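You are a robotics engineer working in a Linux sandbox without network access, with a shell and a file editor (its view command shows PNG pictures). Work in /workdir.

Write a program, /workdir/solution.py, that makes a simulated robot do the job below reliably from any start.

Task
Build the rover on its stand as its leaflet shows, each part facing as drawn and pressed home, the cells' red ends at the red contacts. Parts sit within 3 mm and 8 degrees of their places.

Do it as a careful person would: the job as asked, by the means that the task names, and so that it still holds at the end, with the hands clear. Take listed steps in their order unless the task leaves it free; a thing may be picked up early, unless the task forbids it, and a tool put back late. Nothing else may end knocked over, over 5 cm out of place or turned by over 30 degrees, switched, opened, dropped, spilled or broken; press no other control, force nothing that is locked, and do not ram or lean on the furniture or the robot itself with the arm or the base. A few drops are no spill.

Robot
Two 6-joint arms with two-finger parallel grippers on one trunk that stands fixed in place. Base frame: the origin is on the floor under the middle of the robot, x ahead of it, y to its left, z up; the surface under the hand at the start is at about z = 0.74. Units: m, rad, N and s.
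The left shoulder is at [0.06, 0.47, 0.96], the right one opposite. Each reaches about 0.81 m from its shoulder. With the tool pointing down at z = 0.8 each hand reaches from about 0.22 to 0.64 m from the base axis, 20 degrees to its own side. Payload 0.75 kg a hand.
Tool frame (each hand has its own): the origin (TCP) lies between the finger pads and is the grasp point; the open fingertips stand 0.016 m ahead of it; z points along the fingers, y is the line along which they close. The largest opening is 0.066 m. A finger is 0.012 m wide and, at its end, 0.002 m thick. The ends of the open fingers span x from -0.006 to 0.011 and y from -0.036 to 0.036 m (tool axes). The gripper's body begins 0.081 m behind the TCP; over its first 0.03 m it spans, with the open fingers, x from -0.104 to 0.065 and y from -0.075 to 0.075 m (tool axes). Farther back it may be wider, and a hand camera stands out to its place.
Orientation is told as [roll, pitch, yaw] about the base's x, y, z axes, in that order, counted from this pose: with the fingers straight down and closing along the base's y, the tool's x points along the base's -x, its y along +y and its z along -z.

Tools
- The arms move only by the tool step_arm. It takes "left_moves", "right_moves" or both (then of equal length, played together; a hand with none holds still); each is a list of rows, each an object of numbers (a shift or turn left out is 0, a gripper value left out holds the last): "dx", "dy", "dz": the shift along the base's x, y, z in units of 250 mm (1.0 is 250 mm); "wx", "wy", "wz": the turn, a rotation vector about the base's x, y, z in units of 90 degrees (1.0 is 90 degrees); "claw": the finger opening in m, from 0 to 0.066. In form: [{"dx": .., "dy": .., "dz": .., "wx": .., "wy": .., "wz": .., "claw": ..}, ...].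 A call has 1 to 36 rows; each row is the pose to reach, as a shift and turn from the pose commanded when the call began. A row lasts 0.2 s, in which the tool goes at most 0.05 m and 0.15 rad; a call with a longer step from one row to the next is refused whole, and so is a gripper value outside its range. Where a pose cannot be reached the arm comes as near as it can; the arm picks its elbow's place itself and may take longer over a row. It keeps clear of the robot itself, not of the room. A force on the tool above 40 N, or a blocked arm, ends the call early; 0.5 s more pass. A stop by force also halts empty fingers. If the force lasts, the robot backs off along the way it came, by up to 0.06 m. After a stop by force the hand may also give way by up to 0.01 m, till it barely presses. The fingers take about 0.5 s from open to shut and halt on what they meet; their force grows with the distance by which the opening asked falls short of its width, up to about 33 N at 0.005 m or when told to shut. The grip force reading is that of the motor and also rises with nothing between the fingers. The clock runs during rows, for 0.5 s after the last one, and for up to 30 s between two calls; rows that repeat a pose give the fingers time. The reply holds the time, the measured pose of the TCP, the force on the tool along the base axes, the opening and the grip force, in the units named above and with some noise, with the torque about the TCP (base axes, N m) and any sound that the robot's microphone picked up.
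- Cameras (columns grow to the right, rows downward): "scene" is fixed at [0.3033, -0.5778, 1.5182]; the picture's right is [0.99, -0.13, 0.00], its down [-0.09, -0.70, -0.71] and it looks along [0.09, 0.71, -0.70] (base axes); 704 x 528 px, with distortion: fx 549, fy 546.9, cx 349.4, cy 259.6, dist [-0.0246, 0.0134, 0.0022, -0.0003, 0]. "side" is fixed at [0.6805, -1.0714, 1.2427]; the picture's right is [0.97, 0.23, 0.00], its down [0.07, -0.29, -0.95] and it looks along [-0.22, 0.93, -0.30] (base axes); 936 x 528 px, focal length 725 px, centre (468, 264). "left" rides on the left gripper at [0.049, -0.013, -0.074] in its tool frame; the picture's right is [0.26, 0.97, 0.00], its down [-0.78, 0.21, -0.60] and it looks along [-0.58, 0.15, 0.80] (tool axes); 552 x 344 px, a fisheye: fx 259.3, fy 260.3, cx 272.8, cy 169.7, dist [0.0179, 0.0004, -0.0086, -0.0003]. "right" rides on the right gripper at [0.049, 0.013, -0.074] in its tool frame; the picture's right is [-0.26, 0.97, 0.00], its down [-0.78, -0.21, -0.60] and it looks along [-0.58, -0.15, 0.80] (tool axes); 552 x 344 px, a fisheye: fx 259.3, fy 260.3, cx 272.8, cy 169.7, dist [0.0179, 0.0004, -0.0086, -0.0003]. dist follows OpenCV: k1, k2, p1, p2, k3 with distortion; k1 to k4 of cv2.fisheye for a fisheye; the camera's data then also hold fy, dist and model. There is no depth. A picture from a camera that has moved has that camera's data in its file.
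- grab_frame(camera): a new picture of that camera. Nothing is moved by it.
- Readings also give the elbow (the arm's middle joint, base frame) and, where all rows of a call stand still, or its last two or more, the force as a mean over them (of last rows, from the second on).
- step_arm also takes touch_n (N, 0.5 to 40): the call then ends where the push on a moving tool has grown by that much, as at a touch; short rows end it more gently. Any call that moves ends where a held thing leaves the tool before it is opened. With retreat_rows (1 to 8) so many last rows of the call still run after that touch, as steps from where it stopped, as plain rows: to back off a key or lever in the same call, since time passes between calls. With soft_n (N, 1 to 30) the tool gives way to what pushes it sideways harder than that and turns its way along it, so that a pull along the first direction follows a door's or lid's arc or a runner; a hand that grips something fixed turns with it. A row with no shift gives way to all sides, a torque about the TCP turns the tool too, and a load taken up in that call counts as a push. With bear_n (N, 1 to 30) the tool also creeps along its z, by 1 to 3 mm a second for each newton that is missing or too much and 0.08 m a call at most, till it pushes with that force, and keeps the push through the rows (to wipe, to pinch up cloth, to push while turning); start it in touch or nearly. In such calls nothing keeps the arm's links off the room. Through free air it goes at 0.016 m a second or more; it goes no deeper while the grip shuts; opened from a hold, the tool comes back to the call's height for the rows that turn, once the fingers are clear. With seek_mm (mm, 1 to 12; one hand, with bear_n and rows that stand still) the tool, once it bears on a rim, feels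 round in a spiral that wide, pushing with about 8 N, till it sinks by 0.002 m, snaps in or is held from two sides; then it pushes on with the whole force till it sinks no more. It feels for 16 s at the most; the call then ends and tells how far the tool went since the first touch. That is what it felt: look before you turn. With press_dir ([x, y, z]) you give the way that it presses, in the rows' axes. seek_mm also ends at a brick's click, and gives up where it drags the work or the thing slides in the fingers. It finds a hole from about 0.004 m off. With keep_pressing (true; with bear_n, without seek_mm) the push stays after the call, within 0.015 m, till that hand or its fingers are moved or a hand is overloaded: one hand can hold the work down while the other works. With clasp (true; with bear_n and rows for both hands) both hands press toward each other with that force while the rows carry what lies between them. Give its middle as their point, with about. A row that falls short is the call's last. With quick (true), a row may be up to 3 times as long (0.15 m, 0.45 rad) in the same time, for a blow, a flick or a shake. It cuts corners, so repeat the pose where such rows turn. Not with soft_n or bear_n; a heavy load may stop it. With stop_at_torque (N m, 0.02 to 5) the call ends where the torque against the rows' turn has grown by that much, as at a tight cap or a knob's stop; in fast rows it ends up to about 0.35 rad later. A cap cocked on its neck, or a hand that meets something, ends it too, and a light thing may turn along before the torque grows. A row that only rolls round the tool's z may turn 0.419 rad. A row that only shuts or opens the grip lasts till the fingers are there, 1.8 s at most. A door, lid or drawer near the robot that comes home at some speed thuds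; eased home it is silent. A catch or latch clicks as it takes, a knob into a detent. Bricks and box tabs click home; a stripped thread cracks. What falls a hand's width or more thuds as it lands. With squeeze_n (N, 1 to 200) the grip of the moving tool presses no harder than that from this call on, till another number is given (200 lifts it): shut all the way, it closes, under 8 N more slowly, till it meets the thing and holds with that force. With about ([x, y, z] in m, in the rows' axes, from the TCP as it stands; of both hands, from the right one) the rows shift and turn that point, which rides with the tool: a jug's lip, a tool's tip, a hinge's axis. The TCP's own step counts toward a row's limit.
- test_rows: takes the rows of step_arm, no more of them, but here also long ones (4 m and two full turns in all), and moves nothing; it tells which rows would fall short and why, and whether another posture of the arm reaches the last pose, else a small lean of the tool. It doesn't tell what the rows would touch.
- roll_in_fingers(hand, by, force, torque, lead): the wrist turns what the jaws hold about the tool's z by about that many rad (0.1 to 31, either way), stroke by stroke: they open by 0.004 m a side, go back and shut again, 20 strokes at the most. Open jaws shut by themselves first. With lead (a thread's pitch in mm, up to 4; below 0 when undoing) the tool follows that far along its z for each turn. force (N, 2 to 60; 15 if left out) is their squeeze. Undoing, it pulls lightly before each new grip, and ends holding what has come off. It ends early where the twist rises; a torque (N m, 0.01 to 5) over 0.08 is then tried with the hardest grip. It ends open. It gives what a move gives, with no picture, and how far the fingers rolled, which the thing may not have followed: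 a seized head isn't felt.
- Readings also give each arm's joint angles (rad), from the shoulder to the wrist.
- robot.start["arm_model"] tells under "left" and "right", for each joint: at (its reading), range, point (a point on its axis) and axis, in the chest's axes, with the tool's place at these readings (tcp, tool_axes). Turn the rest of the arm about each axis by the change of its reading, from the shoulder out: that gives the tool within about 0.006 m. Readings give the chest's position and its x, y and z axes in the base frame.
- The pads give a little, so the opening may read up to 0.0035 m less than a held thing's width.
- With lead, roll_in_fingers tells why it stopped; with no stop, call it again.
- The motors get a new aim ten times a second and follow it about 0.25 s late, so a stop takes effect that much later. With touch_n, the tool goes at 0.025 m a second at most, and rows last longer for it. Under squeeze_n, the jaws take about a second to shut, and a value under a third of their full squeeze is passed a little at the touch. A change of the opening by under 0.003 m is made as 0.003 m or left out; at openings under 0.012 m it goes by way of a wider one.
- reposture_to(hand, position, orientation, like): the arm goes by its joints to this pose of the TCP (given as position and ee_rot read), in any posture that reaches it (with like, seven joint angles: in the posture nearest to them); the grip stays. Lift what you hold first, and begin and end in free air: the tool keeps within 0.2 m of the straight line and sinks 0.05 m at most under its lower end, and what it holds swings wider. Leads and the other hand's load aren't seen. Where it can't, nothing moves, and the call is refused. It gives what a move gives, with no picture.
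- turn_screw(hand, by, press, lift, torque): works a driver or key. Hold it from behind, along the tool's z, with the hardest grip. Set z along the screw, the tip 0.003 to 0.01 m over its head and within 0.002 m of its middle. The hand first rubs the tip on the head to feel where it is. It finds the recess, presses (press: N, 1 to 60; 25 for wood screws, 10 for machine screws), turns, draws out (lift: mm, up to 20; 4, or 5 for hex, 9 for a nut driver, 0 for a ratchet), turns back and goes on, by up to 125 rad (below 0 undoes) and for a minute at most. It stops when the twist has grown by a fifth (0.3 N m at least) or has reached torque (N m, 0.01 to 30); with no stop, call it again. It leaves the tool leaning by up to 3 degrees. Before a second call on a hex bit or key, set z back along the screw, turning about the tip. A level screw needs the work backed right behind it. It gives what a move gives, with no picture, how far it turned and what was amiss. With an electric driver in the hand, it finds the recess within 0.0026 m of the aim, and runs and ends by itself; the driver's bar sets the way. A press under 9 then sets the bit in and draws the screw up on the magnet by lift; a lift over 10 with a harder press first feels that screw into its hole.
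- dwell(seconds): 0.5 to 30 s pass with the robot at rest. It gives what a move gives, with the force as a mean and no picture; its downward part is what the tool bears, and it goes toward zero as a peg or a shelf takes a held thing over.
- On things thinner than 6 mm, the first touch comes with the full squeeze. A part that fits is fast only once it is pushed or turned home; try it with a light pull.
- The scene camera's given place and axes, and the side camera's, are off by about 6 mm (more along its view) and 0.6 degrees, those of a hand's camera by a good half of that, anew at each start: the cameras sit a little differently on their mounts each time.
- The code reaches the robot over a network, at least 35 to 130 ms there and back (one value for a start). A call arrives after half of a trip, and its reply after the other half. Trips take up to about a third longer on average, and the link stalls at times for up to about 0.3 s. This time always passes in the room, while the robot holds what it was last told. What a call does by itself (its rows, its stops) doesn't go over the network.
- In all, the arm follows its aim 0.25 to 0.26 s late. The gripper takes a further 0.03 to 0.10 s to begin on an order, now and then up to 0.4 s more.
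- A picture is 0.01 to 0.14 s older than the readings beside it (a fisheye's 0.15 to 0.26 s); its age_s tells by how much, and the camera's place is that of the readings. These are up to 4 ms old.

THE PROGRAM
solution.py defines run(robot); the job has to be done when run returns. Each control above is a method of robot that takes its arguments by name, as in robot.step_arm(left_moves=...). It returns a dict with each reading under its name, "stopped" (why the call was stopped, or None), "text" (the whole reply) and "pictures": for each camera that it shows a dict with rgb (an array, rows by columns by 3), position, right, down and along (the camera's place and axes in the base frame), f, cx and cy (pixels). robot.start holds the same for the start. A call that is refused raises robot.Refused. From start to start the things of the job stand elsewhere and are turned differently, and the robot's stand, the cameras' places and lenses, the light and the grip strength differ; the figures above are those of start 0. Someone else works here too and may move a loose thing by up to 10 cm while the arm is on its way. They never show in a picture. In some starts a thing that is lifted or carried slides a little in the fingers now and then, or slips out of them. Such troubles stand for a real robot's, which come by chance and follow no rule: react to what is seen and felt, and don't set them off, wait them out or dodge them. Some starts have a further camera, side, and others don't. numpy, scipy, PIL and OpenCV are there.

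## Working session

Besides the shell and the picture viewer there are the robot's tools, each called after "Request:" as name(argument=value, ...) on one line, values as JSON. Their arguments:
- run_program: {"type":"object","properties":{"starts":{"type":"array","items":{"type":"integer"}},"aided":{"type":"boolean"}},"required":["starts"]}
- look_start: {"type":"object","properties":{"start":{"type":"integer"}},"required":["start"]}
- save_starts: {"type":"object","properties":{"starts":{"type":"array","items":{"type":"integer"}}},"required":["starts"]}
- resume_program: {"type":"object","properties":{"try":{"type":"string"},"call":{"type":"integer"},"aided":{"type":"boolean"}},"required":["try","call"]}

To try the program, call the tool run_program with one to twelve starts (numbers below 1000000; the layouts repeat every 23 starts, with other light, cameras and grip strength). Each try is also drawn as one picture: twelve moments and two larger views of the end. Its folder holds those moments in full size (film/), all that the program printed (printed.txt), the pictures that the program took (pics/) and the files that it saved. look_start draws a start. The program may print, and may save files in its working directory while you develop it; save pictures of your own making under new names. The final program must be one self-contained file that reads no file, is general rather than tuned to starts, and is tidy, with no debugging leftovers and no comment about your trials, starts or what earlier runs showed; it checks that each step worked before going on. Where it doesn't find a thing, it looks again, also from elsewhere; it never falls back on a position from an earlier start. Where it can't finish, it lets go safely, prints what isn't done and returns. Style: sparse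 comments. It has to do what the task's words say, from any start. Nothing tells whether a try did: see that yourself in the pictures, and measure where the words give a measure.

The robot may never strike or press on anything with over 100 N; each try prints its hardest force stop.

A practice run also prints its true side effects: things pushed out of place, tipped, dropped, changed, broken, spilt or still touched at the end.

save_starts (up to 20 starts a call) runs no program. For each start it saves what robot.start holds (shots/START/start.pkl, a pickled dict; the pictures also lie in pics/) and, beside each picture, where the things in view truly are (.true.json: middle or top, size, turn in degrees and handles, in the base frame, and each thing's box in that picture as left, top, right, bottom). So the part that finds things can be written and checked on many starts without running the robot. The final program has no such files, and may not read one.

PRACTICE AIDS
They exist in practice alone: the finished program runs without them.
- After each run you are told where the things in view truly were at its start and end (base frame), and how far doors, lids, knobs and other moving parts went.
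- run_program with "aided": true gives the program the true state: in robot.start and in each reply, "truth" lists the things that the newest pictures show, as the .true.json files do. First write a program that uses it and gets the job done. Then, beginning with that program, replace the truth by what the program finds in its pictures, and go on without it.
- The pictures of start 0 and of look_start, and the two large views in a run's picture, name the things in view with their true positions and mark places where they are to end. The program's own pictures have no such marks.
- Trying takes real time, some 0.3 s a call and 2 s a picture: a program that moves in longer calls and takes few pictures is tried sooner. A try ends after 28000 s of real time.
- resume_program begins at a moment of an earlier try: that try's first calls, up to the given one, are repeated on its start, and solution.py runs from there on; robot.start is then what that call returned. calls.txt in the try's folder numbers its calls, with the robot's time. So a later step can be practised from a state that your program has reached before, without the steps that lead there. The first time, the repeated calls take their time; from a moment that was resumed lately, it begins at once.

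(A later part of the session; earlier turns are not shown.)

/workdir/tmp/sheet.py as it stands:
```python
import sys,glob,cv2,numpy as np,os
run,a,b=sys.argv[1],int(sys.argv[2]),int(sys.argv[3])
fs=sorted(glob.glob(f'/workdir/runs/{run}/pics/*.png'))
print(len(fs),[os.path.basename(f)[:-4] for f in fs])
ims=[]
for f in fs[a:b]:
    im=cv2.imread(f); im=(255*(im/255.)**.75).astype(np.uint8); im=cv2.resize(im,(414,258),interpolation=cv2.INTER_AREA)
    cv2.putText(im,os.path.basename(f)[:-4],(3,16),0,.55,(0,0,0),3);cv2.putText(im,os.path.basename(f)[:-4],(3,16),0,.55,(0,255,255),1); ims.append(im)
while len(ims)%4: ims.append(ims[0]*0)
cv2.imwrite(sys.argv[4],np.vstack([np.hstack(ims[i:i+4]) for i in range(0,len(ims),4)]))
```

```bash
cd /workdir; python tmp/sheet.py 039_start238 78 98 tmp/b.png >/dev/null; sed -n 1,96p src/i_plan.py; sed -n 120,180p src/i_plan.py; sed -n '/^class Seating/,/^class Raking/p' src/i_plan.py
```

```text
# ---------------------------------------------------------------- planning

HANDOVER, RELAY, DETOUR, SKEW = 6.0, 5.0, 25.0, 0.14
SKEWS = [(0, 0)], [(15, 0), (-15, 0), (0, 12), (0, -12)], [(24, 0), (-24, 0), (0, 18), (0, -18)]
OPEN, RELEASE, STANDOFF, STROKE_GAP, PLATE = 9.0, 4.0, 35.0, 9.0, 4.5
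BACK = pose((0, 0, -STANDOFF))


def hardship(arm, Ts, widths, opening, obstacles, also=(), slack=0.0, leeway=0.0):
    """How awkward and how tight each tool pose is; inf where it, or it shifted in these ways, can't be taken.

    The hand may seem to overlap things by slack for nothing, and by leeway more at a price."""
    shape = Ts.shape[:-2]
    Ts, widths = Ts.reshape(-1, 4, 4), np.broadcast_to(widths, shape).ravel()
    index = np.flatnonzero(Ts[:, 2, 3] - 110 * Ts[:, 2, 2] > 25)
    cost, q = np.full(len(Ts), np.inf), np.zeros((len(Ts), 6))
    q[index], cost[index] = arm.strain(Ts[index])
    for shift in also:
        index = np.flatnonzero(np.isfinite(cost))
        cost[index] += 0.2 * arm.strain(poses(Ts[index, :3, 3] + shift, Ts[index, :3, :3]))[1]
    for T in arm.shunned:
        cost += 3 * np.exp(-(length(Ts[:, :3, 3] - T[:3, 3]) / 25) ** 2 - 2 * ((Ts[:, :3, :3] - T[:3, :3]) ** 2).sum((1, 2)))
    room = np.full(len(Ts), 5.0)
    for extra in (None, *{opening, 0}):
        index = np.flatnonzero(np.isfinite(cost) & (room > -leeway))
        for k in np.array_split(index, len(index) // 3000 + 1):
            spheres = arm.limb(q[k]) if extra is None else hand_at(Ts[k], widths[k] + extra, arm.side)
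            room[k] = np.minimum(room[k], clearance(obstacles, *spheres, 5) + slack)
    return (cost + tightness(room + leeway) + 4 * np.maximum(0.2 - room, 0)).reshape(shape)


def skewed(Ts, skew):
    """Tool poses turned about their pads, by angles about the vertical and about the level line across the jaws."""
    R = about(2, np.full(Ts.shape[:-2], skew[0] * DEG))
    if skew[1]:
        across = unit(np.cross(Ts[..., :3, 1], EZ)).reshape(-1, 3)
        R = R @ Rotation.from_rotvec(across * skew[1] * DEG).as_matrix().reshape(R.shape)
    R = R @ Ts[..., :3, :3]
    return poses(Ts[..., :3, :3] @ PAD + Ts[..., :3, 3] - R @ PAD, R)


def misfit(body, Ts, widths, opening):
    """What it costs that skewed fingers close beside a body rather than on it; inf where they don't go round it."""
    miss = 0
    for side in (-1, 1):
        pads = (Ts[:, :3, :3] @ (PAD + np.outer(side * (widths / 2 - 1), EY))[..., None])[..., 0] + Ts[:, :3, 3]
        miss = np.maximum(miss, clearance(body, pads[:, None], np.zeros(1), 10))
    free = clearance(body, *hand_at(Ts, widths + opening), 3) > 0.5
    return np.where(free & (miss < 4), (miss / 2) ** 2, np.inf)


def touches(arm, spots, costs, way, obstacles, avoid=None):
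    """Tool poses that press the shut fingertips on one of the spots, the points that touch and the costs; best first."""
    R = np.array([swing(EZ, d) for d in sphere_points(400) if d @ way > 0.4])[:, None] @ about(2, np.arange(12) * np.pi / 6)
    # Both fingers share the push: one alone, lying at a slant, digs in.
    R = np.tile(R[np.abs(R[..., 1] @ way) < 0.36], (len(spots), 1, 1))
    spots, costs = (np.repeat(x, len(R) // len(x), 0) for x in (spots, costs))
    tips = (1.8, 0, 16) + (4.9, 2.1, 0) * np.clip(6 * way @ R, -1, 1)
    Ts = poses(spots - (R @ tips[..., None])[..., 0], R)
    costs = costs + (np.arccos(np.clip(R[..., 2] @ way, -1, 1)) / (45 * DEG)) ** 2
    costs += hardship(arm, poses(Ts[:, :3, 3] - 3 * way, R), 0.0, 0, obstacles, [-30 * way, 25 * way])
    some = np.flatnonzero(np.isfinite(costs))
    if avoid and len(some):
        hand, limb = hand_at(Ts[some], 0.0, arm.side), arm.limb(arm.strain(Ts[some])[0])
        room = np.minimum(sphere_gap(*hand, *avoid), sphere_gap(*limb, *avoid))
        costs[some] += 3 * tightness((room - 15) / 25 + 0.2)
    some = np.argsort(costs)[:np.isfinite(costs).sum()]
    return Ts[some], tips[some], costs[some]


def unsteadiness(helper, seat):
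    """What it costs that the arm which is to hold the chassis down stands far from the rests."""
    return seat.overhangs * np.clip((length(RESTS - helper.chain.shoulder[:2]).min() - 690) / 5, 0, 7)


class Plan:
    """What each grasp of a part costs each arm on the way to its goal, regrasps included.

    The goal is one of several poses of the part; in this plain plan, any place on the mat."""

    def __init__(self, bench, part):
        self.bench, self.part, self.kind, self.grasps, self.sweeps = bench, part, part.kind, part.kind.grasps, 0
        self.values = {arm: self.ending(arm, self.grasps.Ts, self.grasps.widths).min(1) for arm in bench.arms}

    def ending(self, arm, Gs, widths, slack=0.0):
        """The cost of bringing the part to each of its goals with each grasp."""
        return np.minimum(lying_cost(self.kind, Gs, widths), RELAY)[:, None]

    def things(self, *but):
        return [body for body in self.bench.obstacles(self.part, *but) if body[0] is not BENCH]

    def worth(self, arm):
        return self.values[arm] + self.grasps.costs

    def sweep(self, favourites):
        """Allows for one more regrasp."""
        lying, updates = self.lying_value(), {}
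        for arm, values in self.values.items():
            updates[arm] = np.minimum(values, lying + self.grasps.laying)
            spread = self.grasps.best(self.grasps.costs + self.grasps.laying, 24)
            for k in np.union1d(self.grasps.best(favourites[arm], 24), spread):
                if updates[arm][k] > HANDOVER + self.worth(self.bench.other(arm)).min():
                    updates[arm][k] = self.takers(arm, self.grasps.Ts[k], self.grasps.widths[k])[0].min(initial=updates[arm][k])
        self.values, self.sweeps = updates, self.sweeps + 1

    def reaching(self, arm, Ts, widths, opening):
        """What it costs to bring the open fingers from the standoff to each tool pose, and to lift them from there."""
        obstacles, leeway, widths = self.bench.obstacles(self.part), self.bench.leeway, np.broadcast_to(widths, Ts.shape[:-2])
        cost = hardship(arm, Ts, widths, opening, obstacles, [25 * EZ], leeway=leeway)
        for share in (1, 0.4):
            ok = np.isfinite(cost)
            cost[ok] += 0.2 * hardship(arm, Ts[ok] @ pose(share * BACK[:3, 3]), widths[ok] + opening, 0, obstacles, leeway=leeway)
        ok = np.isfinite(cost)
        cost[ok] += 4 * (clearance(obstacles, *hand_at(pose(25 * EZ) @ Ts[ok], widths[ok], arm.side), 3) < 1)
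        return cost

    def picking(self, arm, T, index, skew=(0, 0)):
        """What it costs to take the part from pose T with these grasps, in each of its like poses."""
        Ts = skewed(T @ self.kind.symmetries @ self.grasps.Ts[index, None], skew)
        widths, opening = np.broadcast_to(self.grasps.widths[index, None], Ts.shape[:2]), OPEN + 0.3 * np.abs(skew).sum()
        cost = self.reaching(arm, Ts, widths, opening)
        if any(skew):
            ok = np.isfinite(cost)
            cost[ok] += misfit([(self.part.shape, T)], Ts[ok], widths[ok], opening)
        return cost + 1 + Ts[..., 2, 2] + SKEW * np.abs(skew) @ (1, 1.5)

    def hidden(self, arm, T):
        """The share of the part that the hand's camera can't see from the standoff of a tool pose."""
        eye = (T @ BACK @ arm.mount)[:3, 3]
        sight = apply(self.part.T, self.kind.skin) - eye
        return np.mean(cast(self.bench.bodies(self.part), eye, unit(sight))[0] < length(sight) - 3)

    def picks(self):
        """The ways to pick the part up, best first: cost, arm, grasp, its width and its skew."""
        arms, grasps, everything, found = self.bench.arms, self.grasps, np.arange(len(self.grasps.Ts)), []
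        for skews in SKEWS:
            if min((cost.min() for *_, cost in found), default=np.inf) > 3:
                found += [(arm, skew, self.picking(arm, self.part.T, everything, skew)) for arm in arms for skew in skews]
        favourites = {arm: np.min([cost.min(1) for other, _, cost in found if other is arm], 0) + grasps.costs for arm in arms}
        least = min(favourites[arm].min() for arm in arms) + min(self.worth(arm).min() for arm in arms)
        while self.sweeps < 3:
            if min((favourites[arm] + self.values[arm]).min() for arm in arms) <= least + RELAY + (RELAY + 3) * self.sweeps:
                break
            self.sweep(favourites)
        ways = []
        for arm, skew, cost in found:
            # A grasp with no known way onward still gets the part out to where it can be laid down.
            total = cost + np.minimum(self.worth(arm), grasps.costs + DETOUR)[:, None]
            for k in grasps.best(total.min(1), 12):
                for like in np.argsort(total[k])[:np.isfinite(total[k]).sum()][:7:3]:
                    ways.append((total[k, like], arm, self.kind.symmetries[like] @ grasps.Ts[k], grasps.widths[k], skew))
        ways = [(cost + 8 * self.hidden(arm, skewed(self.part.T @ G, skew)) ** 2, arm, G, width, skew)
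                for cost, arm, G, width, skew in sorted(ways, key=lambda way: way[0])[:60]]
        return sorted(ways, key=lambda way: way[0])

class Seating(Plan):
    """The goals are the part's like poses in its seat."""

    def __init__(self, bench, part, seat):
        self.seat, self.goals = seat, part.kind.symmetries
        super().__init__(bench, part)

    def ending(self, arm, Gs, widths, slack=0.0):
        seat, goal = self.seat, self.bench.rover @ self.seat.T
        Ts = goal @ self.goals @ Gs[:, None]
        reach = Ts[..., :3, :3] @ PAD + Ts[..., :3, 3] - apply(goal, self.kind.tip)
        moment, lean = np.cross(reach, seat.push), np.arccos(np.clip(Ts[..., :3, 2] @ seat.push, -1, 1))
        cost = (0.1 * np.abs((moment * Ts[..., :3, 1]).sum(-1)) + 0.04 * length(moment) + (lean / (48 * DEG)) ** 2
                + 0.03 * np.maximum(np.abs(reach @ seat.push) - 30, 0) + unsteadiness(self.bench.other(arm), seat))
        if not self.kind.round:
            # A camera that looks straight down the part can't tell how it leans.
            sight = unit(apply(goal, self.kind.tip) - (Ts @ arm.mount)[..., :3, 3])
            cost += 2 * np.exp(-(np.arccos(np.clip(sight @ seat.push, -1, 1)) / (18 * DEG)) ** 2)
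        obstacles, leeway = self.bench.obstacles(self.part), self.bench.leeway / 2
        widths = np.broadcast_to(widths[:, None], cost.shape)
        shifts = [-(seat.depth + 25) * seat.push, (10 - 15 * seat.push[2]) * seat.push]
        cost += hardship(arm, Ts, widths, RELEASE, obstacles, shifts, slack, leeway)
        for share in (1, 0.5):
            ok, away = np.isfinite(cost), pose(share * shifts[0])
            cost[ok] += 0.1 * hardship(arm, away @ Ts[ok], widths[ok], 0, obstacles, (), slack - share, leeway)
        return cost


class Raking(Plan):
```

```bash
cd /workdir; sed -n '/^def chassis/,/^def [a-z_]*(/p' src/c_models.py; grep -n "def fixtures" -A26 src/c_models.py; sed -n '/^def hand_spheres/,/^def [a-z_]*(/p;/^def hand_at/,/^def [a-z_]*(/p' src/b_kin.py; grep -c "unsnapped fuse" runs/02[5-9]*/dbg.txt runs/03*/dbg.txt | grep -v ":0"; cat V.py | head -60
```

```text
def chassis():
    deck = 54.6
    solids = [box("blue", (0, 0), (110.0, 41.37), (51.80, deck), corner=2.0),
              box("black", (-55.55, 0), (9.00, 7.55), (deck, 68.45), 1.70),
              box("black", (-81.40, 0), (3.80, 7.50), (deck, 69.40), 1.40),
              box("black", (-104.25, 0), (5.30, 17.65), (deck, 63.05), 2.45),
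              box("black", (63.60, -28.80), (3.55, 9.80), (deck, 63.41), 2.30),
              rod("black", (86.60, 0), [(10.65, deck), (10.65, 77.50)], 7.30)]
    for side in (-1, 1):
        solids.append(rod("black", (-58.55, side * 30.75), [(6.80, deck), (6.80, 63.40)], 4.60))
        for x in (-30.70, 44.90):
            solids += [rod("white", (x, side * 21.90), [(2.90, deck), (2.90, 81.50)]),
                       rod("white", (x, side * 21.90), [(1.44, 81.50), (1.44, 85.40), (0.5, 87.40)])]
        for x in (-38.75, 52.90):
            solids.append(box("yellow", (x, side * 29.0), (17.60, 10.60), (30.00, 51.80)))
        for x in (-44.50, 59.00):
            solids += [rod("white", (x, 40.70), [(4.80, side * 39.6), (4.80, side * 46.70)], axis="y"),
                       rod("white", (x, 40.70), [(2.60, side * 46.70), (2.60, side * 57.90), (1.2, side * 60.60)], axis="y")]
    for x in (-9.80, 24.00):
        solids += [box("black", (x, 0), (12.35, 36.60), (deck, 56.50)),
                   box("black", (x, 34.80), (5.95, 1.90), (56.50, 72.30)),
                   box("red", (x, -34.80), (5.95, 1.90), (56.50, 72.30)),
                   box("red", (x, -24.80), (6.00, 7.00), (56.50, 56.8))]
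        solids += [box("black", (x + a, b), (1.30, 2.91), (56.50, 66.30)) for a, b in both(11.00, 19.85)]
    return solids


def fixtures():
36:def fixtures():
37-    plates = [((7.3, 0), (88, 41.2)), ((-97.5, 159.5), (42, 42)), ((92.1, 239.3), (32, 95)), ((102.1, -224.2), (25, 110)),
38-              ((-2.7, -224.2), (18, 100)), ((-102.6, -214.2), (13, 35)), ((-67.5, 274.6), (30, 19.5))]
39-    pockets = [((102.1, -224.2), (9.3, 7.8), 16.7), ((102.1, -296.2), (4.3, 8.1), 15.7), ((-2.7, -156.2), (5.9, 16), 12.8),
40-               ((-2.7, -216.2), (4.1, 10.4), 11.7), ((-102.6, -214.2), (5.9, 18.3), 12.8)]
41-    pockets += [((x, 159.8), (12.5, 35.8), 10) for x in (-115.7, -75.7)]
42-    pockets += [((92.2, 171 + 46 * k), (26.5, 13.4), 14) for k in range(4)]
43-    solids = [box("white", at, half, (0, 4)) for at, half in plates]
44-    solids += [box("white", at, half, (4, top), 2.9) for at, half, top in pockets]
45-    solids += [rod("white", (-2.7, y), [(7.0, 4), (7.0, 12.9)], 3.8) for y in (-258.1, -298.1)]
46-    solids += [box("white", (-67.5, y), (30, 4), (4, 10)) for y in (259.1, 289.5)]
47-    return solids + [rod("white", (102.1, -146.2), [(9.8, 4), (9.8, 16.8)], 6.3), box("white", (7.3, 0), (73, 14), (4, 51))]
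48-
49-
50-def bench():
51-    return [box("mat", (112.5, 0), (304.5, 393.5), (-1.0, 0), corner=20.0),
52-            box("slate", (112.5, -846), (304.5, 393.5), (-1.0, 0), corner=20.0),
53-            box("wood", (150, -400), (367, 833), (-30, -1.0))]
54-
55-
56-def next_station():
57-    return [box("blind", (150, -730), (367, 230), (0, 120)), box("blind", (360, -750), (160, 220), (120, 280))]
58-
59-
60-def back_wall():
61-    return [box("paper", (540, 0), (10, 1500), (-700, 900))]
62-
runs/025_start71/dbg.txt:3
runs/025_start81/dbg.txt:6
runs/025_start82/dbg.txt:3
runs/027_start112/dbg.txt:6
runs/028_start118/dbg.txt:5
runs/035_start203/dbg.txt:1
import pickle,json,time,sys,glob,os,re
for _f in sorted(glob.glob('/workdir/src/*.py')): exec(compile(open(_f).read(),_f,'exec'))
def dbg(*a): print(*a)
def dbg_match(*a): pass
dbg_step=dbg_sight=dbg_jolt=dbg_facing=dbg_match
np.set_printoptions(precision=2,suppress=True,linewidth=170)
def start(s): return pickle.load(open(f'/workdir/shots/{s}/start.pkl','rb'))
def gam(rgb,g=.65): return (255*(rgb/255.)**g).astype(np.uint8)
def overlay(p,outlines,sc=3,box=None,g=.65):
    im=cv2.resize(gam(p.rgb,g),None,fx=sc,fy=sc,interpolation=cv2.INTER_CUBIC)
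    for o in outlines:
        w=getattr(o,'weights',np.ones(len(o.pixels)))
        for (u,v),a in zip(o.pixels,w): cv2.circle(im,(int(((u+.5)*sc-.5)*16),int(((v+.5)*sc-.5)*16)),13,(0,255,0) if a>.4 else (255,0,255),-1,cv2.LINE_AA,4)
    if box is not None: im=im[max(0,int(box[1]*sc)):int(box[3]*sc),max(0,int(box[0]*sc)):int(box[2]*sc)]
    return im
def around(p,shape,T,size=300,outl=None,pad=1.15,text='',draw=True):
    X=apply(T,shape.middle); c=p.project(X)[0]; r=pad*shape.radius*p.focal[0]/np.linalg.norm(X-p.T[:3,3])+4; k=size/(2*r)
    M=np.array([[k,0,size/2-k*c[0]],[0,k,size/2-k*c[1]]]); im=cv2.warpAffine(gam(p.rgb),M,(size,size),flags=cv2.INTER_CUBIC)
    if draw:
        o=outl or Outline(p,shape,T,[b for b in p.bodies if b[0] is not shape or apart(b[1],T)[0]>8],max(1.5,5/k)); w=getattr(o,'weights',np.ones(len(o.pixels)))
        for uv,a in zip(o.pixels@M[:,:2].T+M[:,2],w): cv2.circle(im,tuple((uv*16).astype(int)),13,(0,255,0) if a>.4 else (255,0,255),-1,cv2.LINE_AA,4)
    if text: cv2.putText(im,text,(3,14),0,.45,(0,0,0),3); cv2.putText(im,text,(3,14),0,.45,(255,255,0),1)
    return im
def sheet(ims,nc,out='/workdir/tmp/a.png'):
    H=max(i.shape[0] for i in ims); W=max(i.shape[1] for i in ims)
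    ims=[np.pad(i,((0,H-i.shape[0]),(0,W-i.shape[1]),(0,0))) for i in ims]
    while len(ims)%nc: ims.append(ims[0]*0)
    cv2.imwrite(out,np.vstack([np.hstack(ims[i:i+nc]) for i in range(0,len(ims),nc)])[...,::-1])
def truth0(s):
    T={}
    for f in glob.glob(f'/workdir/shots/{s%23}/pics/000_*.true.json'):
        for t in json.load(open(f))['things']: T[(t['name'],tuple(t['centre']))]=t
    return list(T.values())
def centre(s):
    w=min([t['centre'] for t in truth0(s) if t['name']=='rover wheel'],key=lambda c:c[1])
    return np.array([w[0]*1000-93,w[1]*1000-172,740])
def ang(step): return np.array(step)*[1,1,1,57.3,57.3,57.3]
class Replay:
    def __init__(s,run):
        D=s.D=pickle.load(open(f'/workdir/runs/{run}/log.pkl','rb')); s.dz=pose((0,0,-2.4*run.startswith('010'))); s.log=D['log']; s.n=int(run.split('start')[1]); s.c=centre(s.n); s.cal=[]
        for k,a in enumerate(D['arms']):
            c=Calibration(Chain(2*k-1,a['shoulder'],a['heading'])); S=a['sightings']; c.add(*S[0]); c.sightings=list(S[:-1]); c.add(*S[-1]); c.add(*c.sightings.pop()); s.cal.append(c)
        T=D['easel']; s.fixed=STATION+[(LEAFLET,T),(LEAFLET_FOOT,T@inv(LEAFLET_LEAN))]
        s.racked=[(CELL,pose((-115.7+40*k,159.8,4))) for k in range(2)]+[(WHEEL,pose((92.2,171+46*k,31))) for k in range(4)]
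    def pic(s,i,extra=[]):
        e=s.log[i]; p=Picture(e['data']); tools=[s.dz@c.predict(q)[0] for c,q in zip(s.cal,e['q'])]
        k={'left':0,'right':1}.get(e['cam']); T=s.dz@s.D['scene'] if k is None else tools[k]@s.D['arms'][k]['mount']
        p.hands=[(finger_shape(round(g) or -2),t) for g,t in zip(e['gap'],tools)]
        return p.posed(T,s.fixed+s.racked+extra+p.hands)
CELL,WHEEL=Shape(cell()),Shape(wheel())
NAMES={'rover computer':'computer','rover heat sink':'heat sink','motor board':'motor board','rover fuse':'fuse','rover lamp':'lamp','laser scanner':'scanner','camera mast':'mast','range sensor':'range sensor','rover bumper':'bumper','rover wheel':'wheel','rover cell':'cell'}
def groups(R):
    G={}
    for i,e in enumerate(R.log):
        if isinstance(e['tag'],tuple) and e['tag'][0] in NAMES: G.setdefault((NAMES[e['tag'][0]],tuple(e['tag'][1])),[]).append(i)
    return G
class FakeRobot:
    def __init__(s,n): s.start=start(n)
def offline(run, cls=None):
    """A bench with a replay's calibration and parts found from its pictures."""
```

View /workdir/tmp/b.png

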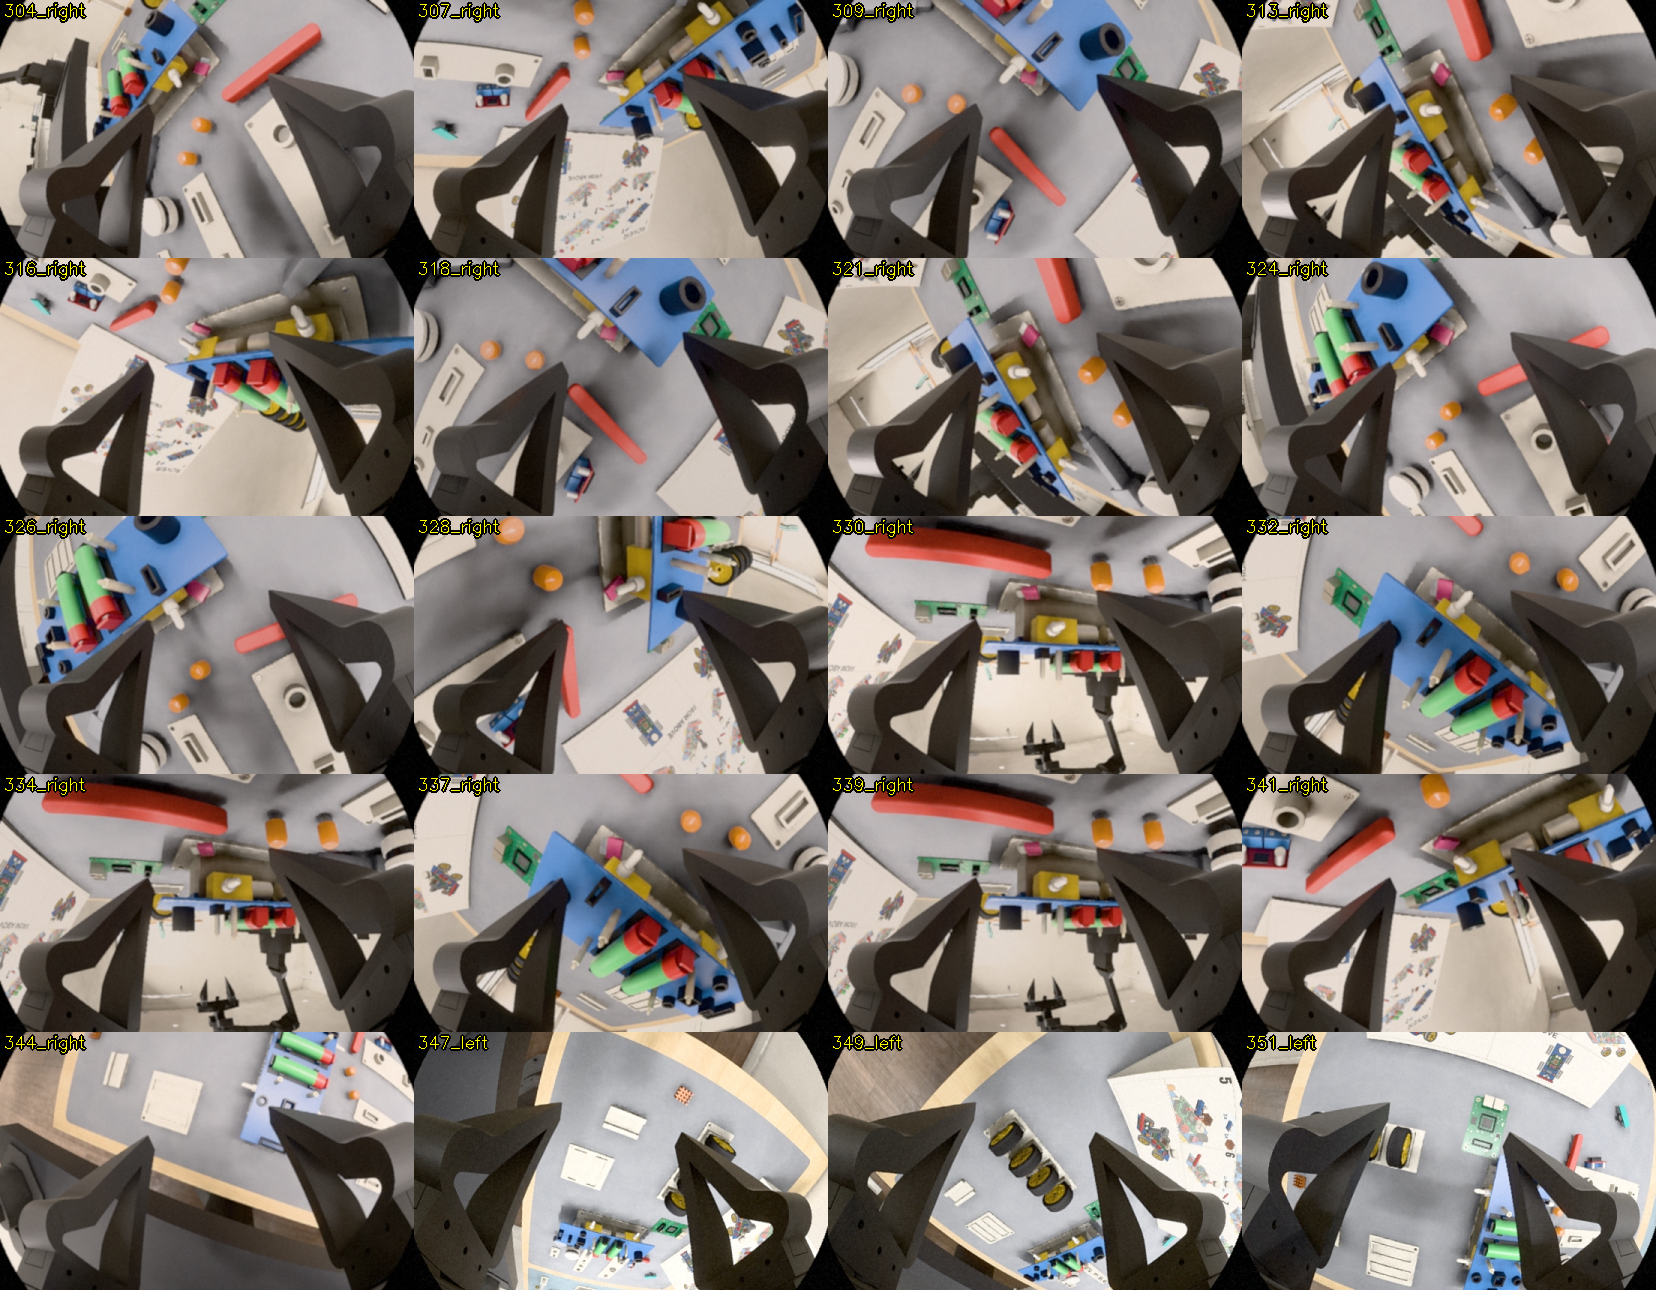

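```bash
cd /workdir; sed -n 1,376p src/d_vis.py | grep -n "^def \|^class \|    def "; sed -n '/^class Picture/,/^class Outline/p' src/d_vis.py; sed -n '/^class Outline/,/^class Clues/p' src/d_vis.py | head -130; sed -n 178,322p src/f_bench.py; cat runs/039_start238/pics/250_left.json | tr -d '\n ' | cut -c1-700
```

```text
3:class Picture:
6:    def __init__(self, data):
19:    def posed(self, T, bodies):
30:    def balance(self):
40:    def backdrop(self):
57:    def clues(self):
60:    def hint(self, colours):
69:    def tones(self, rgb):
78:    def project(self, points):
93:    def rays(self, pixels):
110:    def inside(self, pixels, margin=3):
117:def likeness(tones, colours):
123:def density(tones, colour):
129:def sample(image, pixels):
136:class Outline:
139:    def __init__(self, picture, shape, T, others=(), gap=3.0):
165:    def match(self, width):
186:    def plausible(self, profile, size, k):
197:    def linear(self, T):
205:    def assign(self, now, sigma):
213:def belief(shift, turn, R=np.eye(3)):
219:def trust(picture, shape, T, slack):
227:def fit_edges(shape, T, views, prior, widths=(8, 4, 2), anchor=None, gap=3.0, slack=0.0, rim=False):
260:def sphere_points(n):
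265:class Looks:
270:    def __init__(self, shape):
277:    def index(self, directions):
283:    def draw(self, k):
306:class Clues:
309:    def __init__(self, picture, spot, radius):
330:    def favour(self, colour):
334:    def blurred(self, colours, blur):
340:    def scores(self, looks, Ts, spread):
359:def jittered(Ts, centre, shift, turn, copies):
369:def anneal(score, Ts, centre, shifts, turns, copies=24):
class Picture:
    """A camera picture; T is the camera's pose in whatever frame the caller works in."""

    def __init__(self, data):
        self.rgb = data["rgb"]
        self.focal = np.array([data["f"], data.get("fy", data["f"])])
        self.centre = np.array([data["cx"], data["cy"]])
        self.dist = np.array(data.get("dist", np.zeros(5)), float)
        self.fisheye = data.get("model") == "fisheye"
        u, _, v = np.linalg.svd(np.array([data["right"], data["down"], data["along"]]).T)
        self.T = pose(np.array(data["position"]) * 1000, u @ v)
        self.size = np.array(self.rgb.shape[1::-1])
        self.smooth = cv2.GaussianBlur(self.rgb.astype(np.float32), (0, 0), 0.6)
        self.grey = np.array([125, 120, 125], np.float32)
        self.bodies, self.hands, self.layers, self.sighted = [], [], {}, False

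    def posed(self, T, bodies):
        """The same picture with its camera's pose and the bodies known to be in it."""
        other = copy.copy(self)
        for cached in ("backdrop", "clues"):
            vars(other).pop(cached, None)
        other.T, other.bodies = T, bodies
        if T is not self.T:
            other.layers = {}
            other.balance()
        return other

    def balance(self):
        """Takes the white balance from where the mat should show."""
        points = np.array([(x, y, 0) for x in range(-180, 401, 20) for y in range(-380, 381, 20)], float)
        points = points[self.inside(self.project(points), 10)]
        colour = cast(self.bodies, self.T[:3, 3], unit(points - self.T[:3, 3]))[1]
        points = points[colour == COLOUR_NAMES.index("mat")]
        if len(points) >= 25:
            self.grey = np.median(sample(self.smooth, self.project(points)), 0)

    def backdrop(self):
        """Depth and colour of the known bodies at each pixel."""
        u, v = np.meshgrid(*(np.arange(0.5, n, 2) for n in self.size))
        pixels, rays = np.c_[u.ravel(), v.ravel()], None
        depth, colour = np.where(self.inside(pixels, 1), np.float32(5000), 0), np.full(u.size, -1, np.int8)
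        for shape, T in self.bodies:
            if (shape, T.tobytes()) not in self.layers:
                rays = self.rays(pixels) if rays is None else rays
                d, c, _, body = cast([(shape, T)], self.T[:3, 3], rays)
                index = np.flatnonzero(body == 0)
                self.layers[shape, T.tobytes()] = index, d[index].astype(np.float32), c[index].astype(np.int8)
            index, d, c = self.layers[shape, T.tobytes()]
            nearer = d < depth[index]
            depth[index[nearer]], colour[index[nearer]] = d[nearer], c[nearer]
        return [x.reshape(u.shape).repeat(2, 0).repeat(2, 1)[:self.size[1], :self.size[0]] for x in (depth, colour)]

    def clues(self):
        return Clues(self, self.T[:3, 3] + self.T[:3, 2], 1000)

    def hint(self, colours):
        """Where the picture shows these colours, or without any, edges, that nothing known explains."""
        known = cv2.erode(np.uint8(~np.isin(self.backdrop[1], (-1, COLOUR_NAMES.index("paper")))), np.ones((7, 7))) > 0
        if colours:
            return np.max([self.clues.favour(COLOUR_NAMES.index(c)) for c in colours], 0).clip(0) * known
        edges = np.linalg.norm(cv2.GaussianBlur(self.clues.edges, (0, 0), 1.5), axis=2)
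        plain = (self.clues.favour(COLOUR_NAMES.index("grey")) > -0.7) & known
        return cv2.GaussianBlur((edges - 0.15).clip(0) * plain, (0, 0), 3)

    def tones(self, rgb):
        """Brightness and two hue coordinates, measured against the mat; what is overexposed counts as white."""
        x = rgb / self.grey
        mean = x.mean(-1, keepdims=True)
        light, hue = np.log(mean + 0.12), x @ np.float32([(1, 0.5), (-1, 0.5), (0, -1)]) / (mean + 0.25)
        glare = np.minimum((rgb.mean(-1, keepdims=True) - 205) / 25, (light - 0.2) / 0.1).clip(0, 1)
        glare = glare * np.exp(-(hue * hue).sum(-1, keepdims=True) / 0.02)
        return np.concatenate([light, hue + glare * (np.float32(COLOURS["white"][2:4]) - hue)], -1)

    def project(self, points):
        x, y, z = ((np.atleast_2d(points) - self.T[:3, 3]) @ self.T[:3, :3]).T
        d = self.dist
        if self.fisheye:
            r = np.maximum(np.hypot(x, y), 1e-9)
            a = np.minimum(np.arctan2(r, z), 1.6)
            s = a * (1 + a * a * (d[0] + a * a * (d[1] + a * a * (d[2] + a * a * d[3])))) / r
            s = np.where(a < 1.3, s, 3 / r)
            return np.c_[x * s, y * s] * self.focal + self.centre
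        x, y = np.clip(np.array([x, y]) / np.maximum(z, 1e-3), -1.5, 1.5)
        r2 = x * x + y * y
        s = 1 + r2 * (d[0] + r2 * (d[1] + r2 * d[4]))
        return np.c_[x * s + 2 * d[2] * x * y + d[3] * (r2 + 2 * x * x),
                     y * s + 2 * d[3] * x * y + d[2] * (r2 + 2 * y * y)] * self.focal + self.centre

    def rays(self, pixels):
        x, y = ((np.atleast_2d(pixels) - self.centre) / self.focal).T
        d = self.dist
        if self.fisheye:
            r = np.maximum(np.hypot(x, y), 1e-9)
            a = r
            for _ in range(5):
                a = r / (1 + a * a * (d[0] + a * a * (d[1] + a * a * (d[2] + a * a * d[3]))))
            return np.c_[x * np.sin(a) / r, y * np.sin(a) / r, np.cos(a)] @ self.T[:3, :3].T
        u, v = x, y
        for _ in range(5):
            r2 = u * u + v * v
            s = 1 + r2 * (d[0] + r2 * (d[1] + r2 * d[4]))
            u, v = ((x - 2 * d[2] * u * v - d[3] * (r2 + 2 * u * u)) / s,
                    (y - 2 * d[3] * u * v - d[2] * (r2 + 2 * v * v)) / s)
        return unit(np.c_[u, v, np.ones_like(u)]) @ self.T[:3, :3].T

    def inside(self, pixels, margin=3):
        ok = ((pixels >= margin) & (pixels <= self.size - 1 - margin)).all(-1)
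        if self.fisheye:
            ok &= np.linalg.norm(pixels - self.centre, axis=-1) < 0.485 * self.size[0] - margin
        return ok


def likeness(tones, colours):
    """How well each row of tones suits that row's colour, from 0 to 1."""
    z = (tones - TONE_MEANS[colours][:, None]) @ TONE_SCALES[colours]
    return 1 / (1 + ((z * z) @ (1 / 9, 1 / 14, 1 / 24)) ** 2)


def density(tones, colour):
    z = (tones - TONE_MEANS[colour].astype(np.float32)) @ TONE_SCALES[colour].astype(np.float32)
    x = 1 / (1 + np.einsum("...i,...i->...", z, z) / 5)
    return (x * x) ** 2 * np.float32(np.linalg.det(TONE_SCALES[colour]))


def sample(image, pixels):
    flat = pixels.reshape(-1, 2).astype(np.float32)
    padded = np.resize(flat, (len(flat) // 512 + 1, 512, 2))
    values = cv2.remap(image, padded, None, cv2.INTER_LINEAR, borderMode=cv2.BORDER_REPLICATE)
    return values.reshape(-1, *image.shape[2:])[:len(flat)].reshape(*pixels.shape[:-1], *image.shape[2:])


class Outline:
class Outline:
    """The edge points of a body that a picture should show, with their matches in it."""

    def __init__(self, picture, shape, T, others=(), gap=3.0):
        self.picture = picture
        eye = picture.T[:3, 3]
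        local = shape.points - apply(inv(T), eye)
        facing = (shape.normals * local[:, None]).sum(2) < 0
        reach = np.linalg.norm(local, axis=1)
        index = np.flatnonzero((shape.sharp | (facing[:, 0] != facing[:, 1]))
                               & (shape.lot * gap < shape.spacing * picture.focal[0] / reach))
        X = apply(T, shape.points[index])
        pixels = picture.project(X)
        along = picture.project(X + 0.1 * shape.tangents[index] @ T[:3, :3].T) - pixels
        keep = picture.inside(pixels) & (np.linalg.norm(along, axis=1) * reach[index] > 0.03 * picture.focal[0])
        index, pixels, across = index[keep], pixels[keep], unit(along[keep])[:, ::-1] * (1, -1)
        probes = pixels + np.array([-0.12, 0.12, -1.8, 1.8])[:, None, None] * across
        hits = cast([(shape, T), *others], eye, picture.rays(probes.reshape(-1, 2)))
        depth, colour, normal, body = (h.reshape(4, len(index), *h.shape[1:]) for h in hits)
        depth = np.minimum(depth, 1e5)
        step = np.abs(depth[0] - depth[1]) > 1.5 + reach[index] * 0.005
        keep = ((np.abs(depth[:2].min(0) - reach[index]) < 0.5 + reach[index] * 0.006)
                & ((colour[0] != colour[1]) | step | ((normal[0] * normal[1]).sum(1) < 0.75))
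                & ~(colour == COLOUR_NAMES.index("blind")).any(0))
        clean = [(colour[k] == colour[k + 2]) & (((normal[k] * normal[k + 2]).sum(1) > 0.5) | (body[k] < 0)) for k in (0, 1)]
        self.points, self.pixels, self.across = shape.points[index[keep]], pixels[keep], across[keep]
        self.sides = colour[:2, keep].T
        self.clean = (clean[0] & clean[1])[keep]

    def match(self, width):
        """Looks across each edge point for the likeliest colour steps."""
        pace = 0.5 if width <= 4 else 1.0
        offsets = np.arange(-width - 3, width + 3.01, pace)
        grid = self.pixels[:, None] + offsets[None, :, None] * self.across[:, None]
        along = (self.across[:, ::-1] * (1, -1))[:, None]
        profile = sum(sample(self.picture.smooth, grid + k * along) for k in (-1.2, 0, 1.2)) / 3
        k = int(1 / pace)
        slope = np.zeros_like(profile)
        slope[:, k:-k] = profile[:, 2 * k:] - profile[:, :-2 * k]
        size = np.linalg.norm(slope, axis=2)
        before, after = np.roll(size, 1, 1), np.roll(size, -1, 1)
        peak = (size > before) & (size >= after) & (np.abs(offsets) <= width)
        fine = offsets + pace * 0.5 * (before - after) / np.minimum(before + after - 2 * size, -1e-6)
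        score = peak * self.plausible(profile, size, 2 * k)
        best = np.argsort(-score, 1)[:, :5]
        self.offsets, self.scores = np.take_along_axis(fine, best, 1), np.take_along_axis(score, best, 1)
        self.offsets[self.scores <= 0] = 0
        self.scores *= np.where(self.clean, 1, 0.3)[:, None]
        return self

    def plausible(self, profile, size, k):
        tones = self.picture.tones(profile)
        near, far = np.roll(tones, k, 1), np.roll(tones, -k, 1)
        a, b = self.sides.T
        fits = []
        for own, other, here in ((a, b, near), (b, a, far)):
            known, rival = likeness(here, own), likeness(here, other)
            share = known / np.maximum(known + 0.5 * rival * (own != other)[:, None], 0.7)
            fits.append(np.where((own < 0)[:, None], 0.8 - 0.7 * rival, share))
        return fits[0] * fits[1] * np.where(a == b, 0.4, 1.5)[:, None] * size ** 2 / (size ** 2 + 12 ** 2)

    def linear(self, T):
        """Where the points lie across their edges at pose T, and how that changes with a nudge."""
        X = apply(T, self.points)
        pixels = self.picture.project(X)
        gradient = np.stack([((self.picture.project(X + 0.01 * e) - pixels) * self.across).sum(1) * 100
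                             for e in (EX, EY, EZ)], 1)
        return ((pixels - self.pixels) * self.across).sum(1), np.c_[gradient, np.cross(X - T[:3, 3], gradient)]

    def assign(self, now, sigma):
        """Weight and residual of each point, its matches weighed by how near they lie."""
        gaps = self.offsets - now[:, None]
        w = self.scores * np.exp(-0.5 * (gaps / sigma) ** 2)
        total = w.sum(1)
        return total / (total + 0.15), (w * gaps).sum(1) / (total + 1e-9)


def belief(shift, turn, R=np.eye(3)):
    """Information matrix for standard errors in mm and degrees along the axes R."""
    blocks = [R @ np.diag(1 / np.broadcast_to(s, 3) ** 2.0) @ R.T for s in (np.array(shift), np.array(turn) * DEG)]
    return np.block([[blocks[0], np.zeros((3, 3))], [np.zeros((3, 3)), blocks[1]]])


def trust(picture, shape, T, slack):
    """How firmly one picture can fix a body's pose: far less along the line of sight than across it."""
    if not slack:
        return belief(0.02, 0.01)
    sight, M = apply(T, shape.middle) - picture.T[:3, 3], lever(T[:3, :3] @ shape.middle)
    return M.T @ belief((slack, slack, 0.025 * length(sight)), 1, swing(EZ, sight)) @ M


def fit_edges(shape, T, views, prior, widths=(8, 4, 2), anchor=None, gap=3.0, slack=0.0, rim=False):
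    """Fits a body's pose to (picture, other bodies) views; gives the pose, its information and the outlines.

    slack is how many mm each view may be off across its line of sight; with rim only clear silhouette edges count."""
    anchor = T if anchor is None else anchor
    ties = [trust(picture, shape, T, slack) for picture, _ in views]
    own = [T] * len(views)
    for width in widths:
        outlines = [Outline(p, shape, A, others, gap).match(width) for (p, others), A in zip(views, own)]
        for o in outlines if rim else ():
            o.scores *= (o.sides[:, :1] != o.sides[:, 1:]) * (o.scores > 0.3)
        lines = [o.linear(A) for o, A in zip(outlines, own)]
        offsets, steps = [between(T, A) for A in own], [np.zeros(6)] * len(views)
        held = prior @ between(T, anchor)
        for sigma in np.geomspace(width * 0.6, max(width * 0.15, 0.45), 8):
            info, pull, terms = np.zeros((6, 6)), held, []
            for outline, (now, J), offset, step, tie in zip(outlines, lines, offsets, steps, ties):
                w, r = outline.assign(now + J @ step, sigma)
                w = w / (1.0 + sigma ** 2)
                H = (J.T * w) @ J
                b, G = J.T @ (w * r) + H @ step, np.linalg.inv(H + tie)
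                info, pull = info + tie @ G @ H, pull + tie @ G @ (b + H @ offset)
                terms.append((G, b - tie @ offset))
            common = np.linalg.solve(info + prior, pull)
            steps = [G @ (b + tie @ common) for (G, b), tie in zip(terms, ties)]
        T, own = nudged(T, common), [nudged(A, step) for A, step in zip(own, steps)]
        for outline, (now, J), step in zip(outlines, lines, steps):
            outline.weights = outline.assign(now + J @ step, 0.7)[0]
    return T, (info + info.T) / 2, outlines


# ---------------------------------------------------------------- pose search

def sphere_points(n):
    z, a = 1 - (np.arange(n) + 0.5) * 2 / n, np.arange(n) * 2.399963
    return np.c_[np.sqrt(1 - z * z) * np.cos(a), np.sqrt(1 - z * z) * np.sin(a), z]


class Looks:
            found.append(np.c_[total.ravel(), q.reshape(-1, 6)])
        found = np.vstack(found)
        found = found[np.argsort(found[:, 0])[:np.isfinite(found[:, 0]).sum()]]
        for k in range(0, len(found), 200):
            some = found[k:k + 200]
            if avoid:
                some = some[sphere_gap(*self.bulk(arm, some[:, 1:], 66), *avoid) > 45]
            if len(some) > 3:
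                some = some[self.room(arm, some[:, 1:], None if arm.load else 66) > 0.7 * self.margin]
            if len(some) > 3:
                return some[:, 1:], some[:, 0]
        return [], [np.inf]

    def go_to_view(self, arm, marks, distance, **wishes):
        for q in self.viewpoints(arm, marks, distance, **wishes)[0][:12:3]:
            route = self.route(arm, q, None if arm.load else 66)
            if route and arm.follow(route, claw=None if arm.load else 66):
                return
        raise Trouble("no place to look from")

    def posed(self, arm, picture, q, *but):
        if arm.grey is not None:
            picture.grey = arm.grey
        tool = arm.calibration.predict(q)[0]
        picture.hands = self.hands(arm, *but) + [(finger_shape(round(arm.gap) or -2), tool)]
        picture = picture.posed(tool @ arm.mount, self.bodies(*but) + picture.hands)
        arm.grey = picture.grey
        return picture

    def look(self, arm, *but):
        """A picture from a hand; where it shows the chassis, it also teaches the arm where it is."""
        picture, q = self.link.picture(arm.name), arm.q
        picture.sighted = self.sight_chassis(arm, self.posed(arm, picture, q), q)
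        return self.posed(arm, picture, q, *but)

    def sight_chassis(self, arm, picture, q):
        tool, covariance = arm.calibration.predict(q)
        if np.linalg.norm(picture.T[:3, 3] - CHASSIS.middle) > 450:
            return False
        M = lever(self.rover[:3, 3] - tool[:3, 3])
        covariance = M @ covariance @ M.T
        doubt, T = np.sqrt(np.trace(covariance[:3, :3])), self.rover
        views = [(picture, [body for body in picture.bodies if body[0] is not CHASSIS])]
        score = supporter(CHASSIS, [Clues(picture.posed(picture.T, [(BENCH, pose())] + picture.hands), CHASSIS.middle, 200)])
        if doubt > 6:
            Ts = np.array([nudged(T, step) for step in RANDOM.multivariate_normal(np.zeros(6), 1.5 * covariance, 600)])
            Ts = Ts[np.argsort(-score(Ts, 16))[:6]]
            T = anneal(score, Ts, CHASSIS.middle, (10, 8, 6, 4, 3, 2, 2, 1), (4, 3, 3, 2, 2, 1.5, 1, 1), 40)[0][0]
        widths = (8, 5, 3, 2) if doubt > 2.5 else (4, 2)
        fit = fit_edges(CHASSIS, T, views, np.linalg.inv(2 * covariance), widths, self.rover, 4)
        if doubt < 4:
            fit = self.track_chassis(fit, views, score, covariance)
        T, info, (outline,) = fit
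        dbg_sight(arm, self, T, outline, doubt)
        if outline.weights.sum() < 60 or outline.weights.mean() < 0.25:
            return False
        arm.calibration.add(q, self.rover @ inv(T) @ tool, M.T @ (info / 4) @ M)
        return True

    def track_chassis(self, fit, views, score, covariance):
        """Notes where the chassis has slid or tipped on its stand, if this fit would put the arm far from its place."""
        Ts = np.array([nudged(self.rover, np.array([x, 0, z, 0, tilt * DEG, 0]))
                       for x in range(-24, 25, 2) for z, tilt in ((0, 0), (3, 2.5), (3, -2.5), (-3, 2.5), (-3, -2.5))])
        prior = np.linalg.inv(2 * covariance + 4 * JOLT)
        rival = fit_edges(CHASSIS, Ts[score(Ts, 3).argmax()], views, prior, (8, 5, 3, 2), self.rover, 4)
        T, info, (outline,) = rival
        step, scatter = between(self.rover, T), covariance + np.linalg.inv(info / 4 + belief(50, 20))
        pull = np.linalg.solve(scatter + JOLT, step)
        surprise, edges = step @ (np.linalg.solve(scatter, step) - pull), outline.weights
        dbg_jolt(self, fit, rival, surprise, JOLT @ pull)
        if surprise < 20 or edges.mean() < 0.3 or edges.sum() < max(100, 0.97 * fit[2][0].weights.sum()):
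            return fit
        T = nudged(self.rover, JOLT @ pull)
        self.rover = T if length(rotvec(T)) > DEG else pose(T[0, 3] * EX)
        dbg("slid", ang(between(pose(), self.rover)))
        for part in self.parts:
            if part.seat:
                part.T = self.rover @ part.seat.T
        return rival

    def overview(self):
        picture = self.link.picture("scene")
        picture.hands = self.hands()
        return picture.posed(self.scene_camera, self.bodies() + picture.hands)

    # ------------------------------------------------------------ getting ready

    def set_up(self):
        """Finds the station and the easel and calibrates both arms; gives the pictures taken."""
        found = []
        for turn in (0, 0.6, -0.6):
            for arm in self.arms:
                arm.follow([arm.home + (turn, 0, 0, 0, 0, 0)], claw=66)
            found.append(find_station(self.link.picture("scene")))
            dbg("station", turn, found[-1][0], found[-1][1][:3, 3])
            if found[-1][0] > 0.45:
                break
        score, origin, scene = max(found, key=lambda station: station[0])
        if score < 0.1:
            raise Trouble("the chassis isn't in sight")
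        self.scene_camera = scene.T
        self.walls.append((Shape([box("blind", (PEDESTAL[0] - 300, 0), (300, 620), (600, PEDESTAL[1]))], 100), inv(origin)))
        for arm in self.arms:
            arm.set_origin(origin)
        pictures = [scene]
        for arm in self.arms:
            pictures += self.calibrate(arm)
            self.park(arm)
        self.find_easel(pictures)
        self.margin = 20
        return pictures

    def calibrate(self, arm):
        shots = []
        for x, distance, elevation in ((0, 250, 60), (-40, 220, 45), (30, 220, 60), (-30, 210, 75)):
            self.go_to_view(arm, (x, 0, 95), distance - 35, elevation=elevation, unlike=[p.T[:3, 3] for p, _ in shots])
            shots.append((self.posed(arm, self.link.picture(arm.name), arm.q), arm.q))
        self.fit_mount(arm, [picture for picture, _ in shots])
        waiting = shots
        for _ in range(2):
            waiting = [(picture, q) for picture, q in waiting if not self.sight_chassis(arm, self.posed(arm, picture, q), q)]
        if len(waiting) > 2:
            raise Trouble(f"the {arm.name} hand can't make out the chassis")
        return [self.posed(arm, picture, q) for picture, q in shots]

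    @staticmethod
    def fit_mount(arm, pictures):
        """Finds how the camera sits on the hand from the outline of the fingers."""
        views = [(picture.posed(arm.mount, []), []) for picture in pictures]
        T = fit_edges(finger_shape(66, "black"), pose(), views, belief(3, 0.3), (30, 16, 8, 4, 2), gap=4, rim=True)[0]
        arm.mount = inv(T) @ arm.mount

    def find_easel(self, pictures):
        known = STATION + [(Shape(back_wall(), 500), pose())]
        clues = [Clues(picture.posed(picture.T, known), np.array([300.0, 0, 130]), 700) for picture in pictures]
        score = supporter(LEAFLET, clues, 2.0)
        Ts = np.array([[pose((x, y, 0), rot(EZ * yaw * DEG)) @ LEAFLET_LEAN
                        for x in range(150, 351, 20) for yaw in range(-18, 19, 6)] for y in range(-250, 251, 25)])
        Ts = np.array([row[score(row, 30).argmax()] for row in Ts])
        for sizes, count in (((20, 14, 10), 10), ((12, 10, 8), 5), ((8, 6, 5, 4, 3), 3)):
            # The leaflet's long edges fit wherever it stands along them, so that is tried out anew each time.
            Ts = np.concatenate([Ts, [Ts[0] @ pose(y * EY) for y in range(-150, 151, 10)]])
            Ts = Ts[np.argsort(-score(Ts, sizes[0]))[:count]]
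            Ts = anneal(score, Ts, np.zeros(3), np.outer(sizes, (1, 1, 0)), np.outer(sizes, EZ) / 4)[0]
        self.easel = [(LEAFLET, Ts[0]), (LEAFLET_FOOT, Ts[0] @ inv(LEAFLET_LEAN))]
{"position":[0.4511,-0.0022,0.9353],"right":[-0.9699,0.1605,-0.1833],"down":[0.0807,0.9216,0.3797],"along":[0.2299,0.3535,-0.9068],"f":259.3,"cx":272.8,"cy":169.7,"fy":260.3,"dist":[0.0179,0.0004,-0.0086,-0.0003],"model":"fisheye","age_s":0.237}
```

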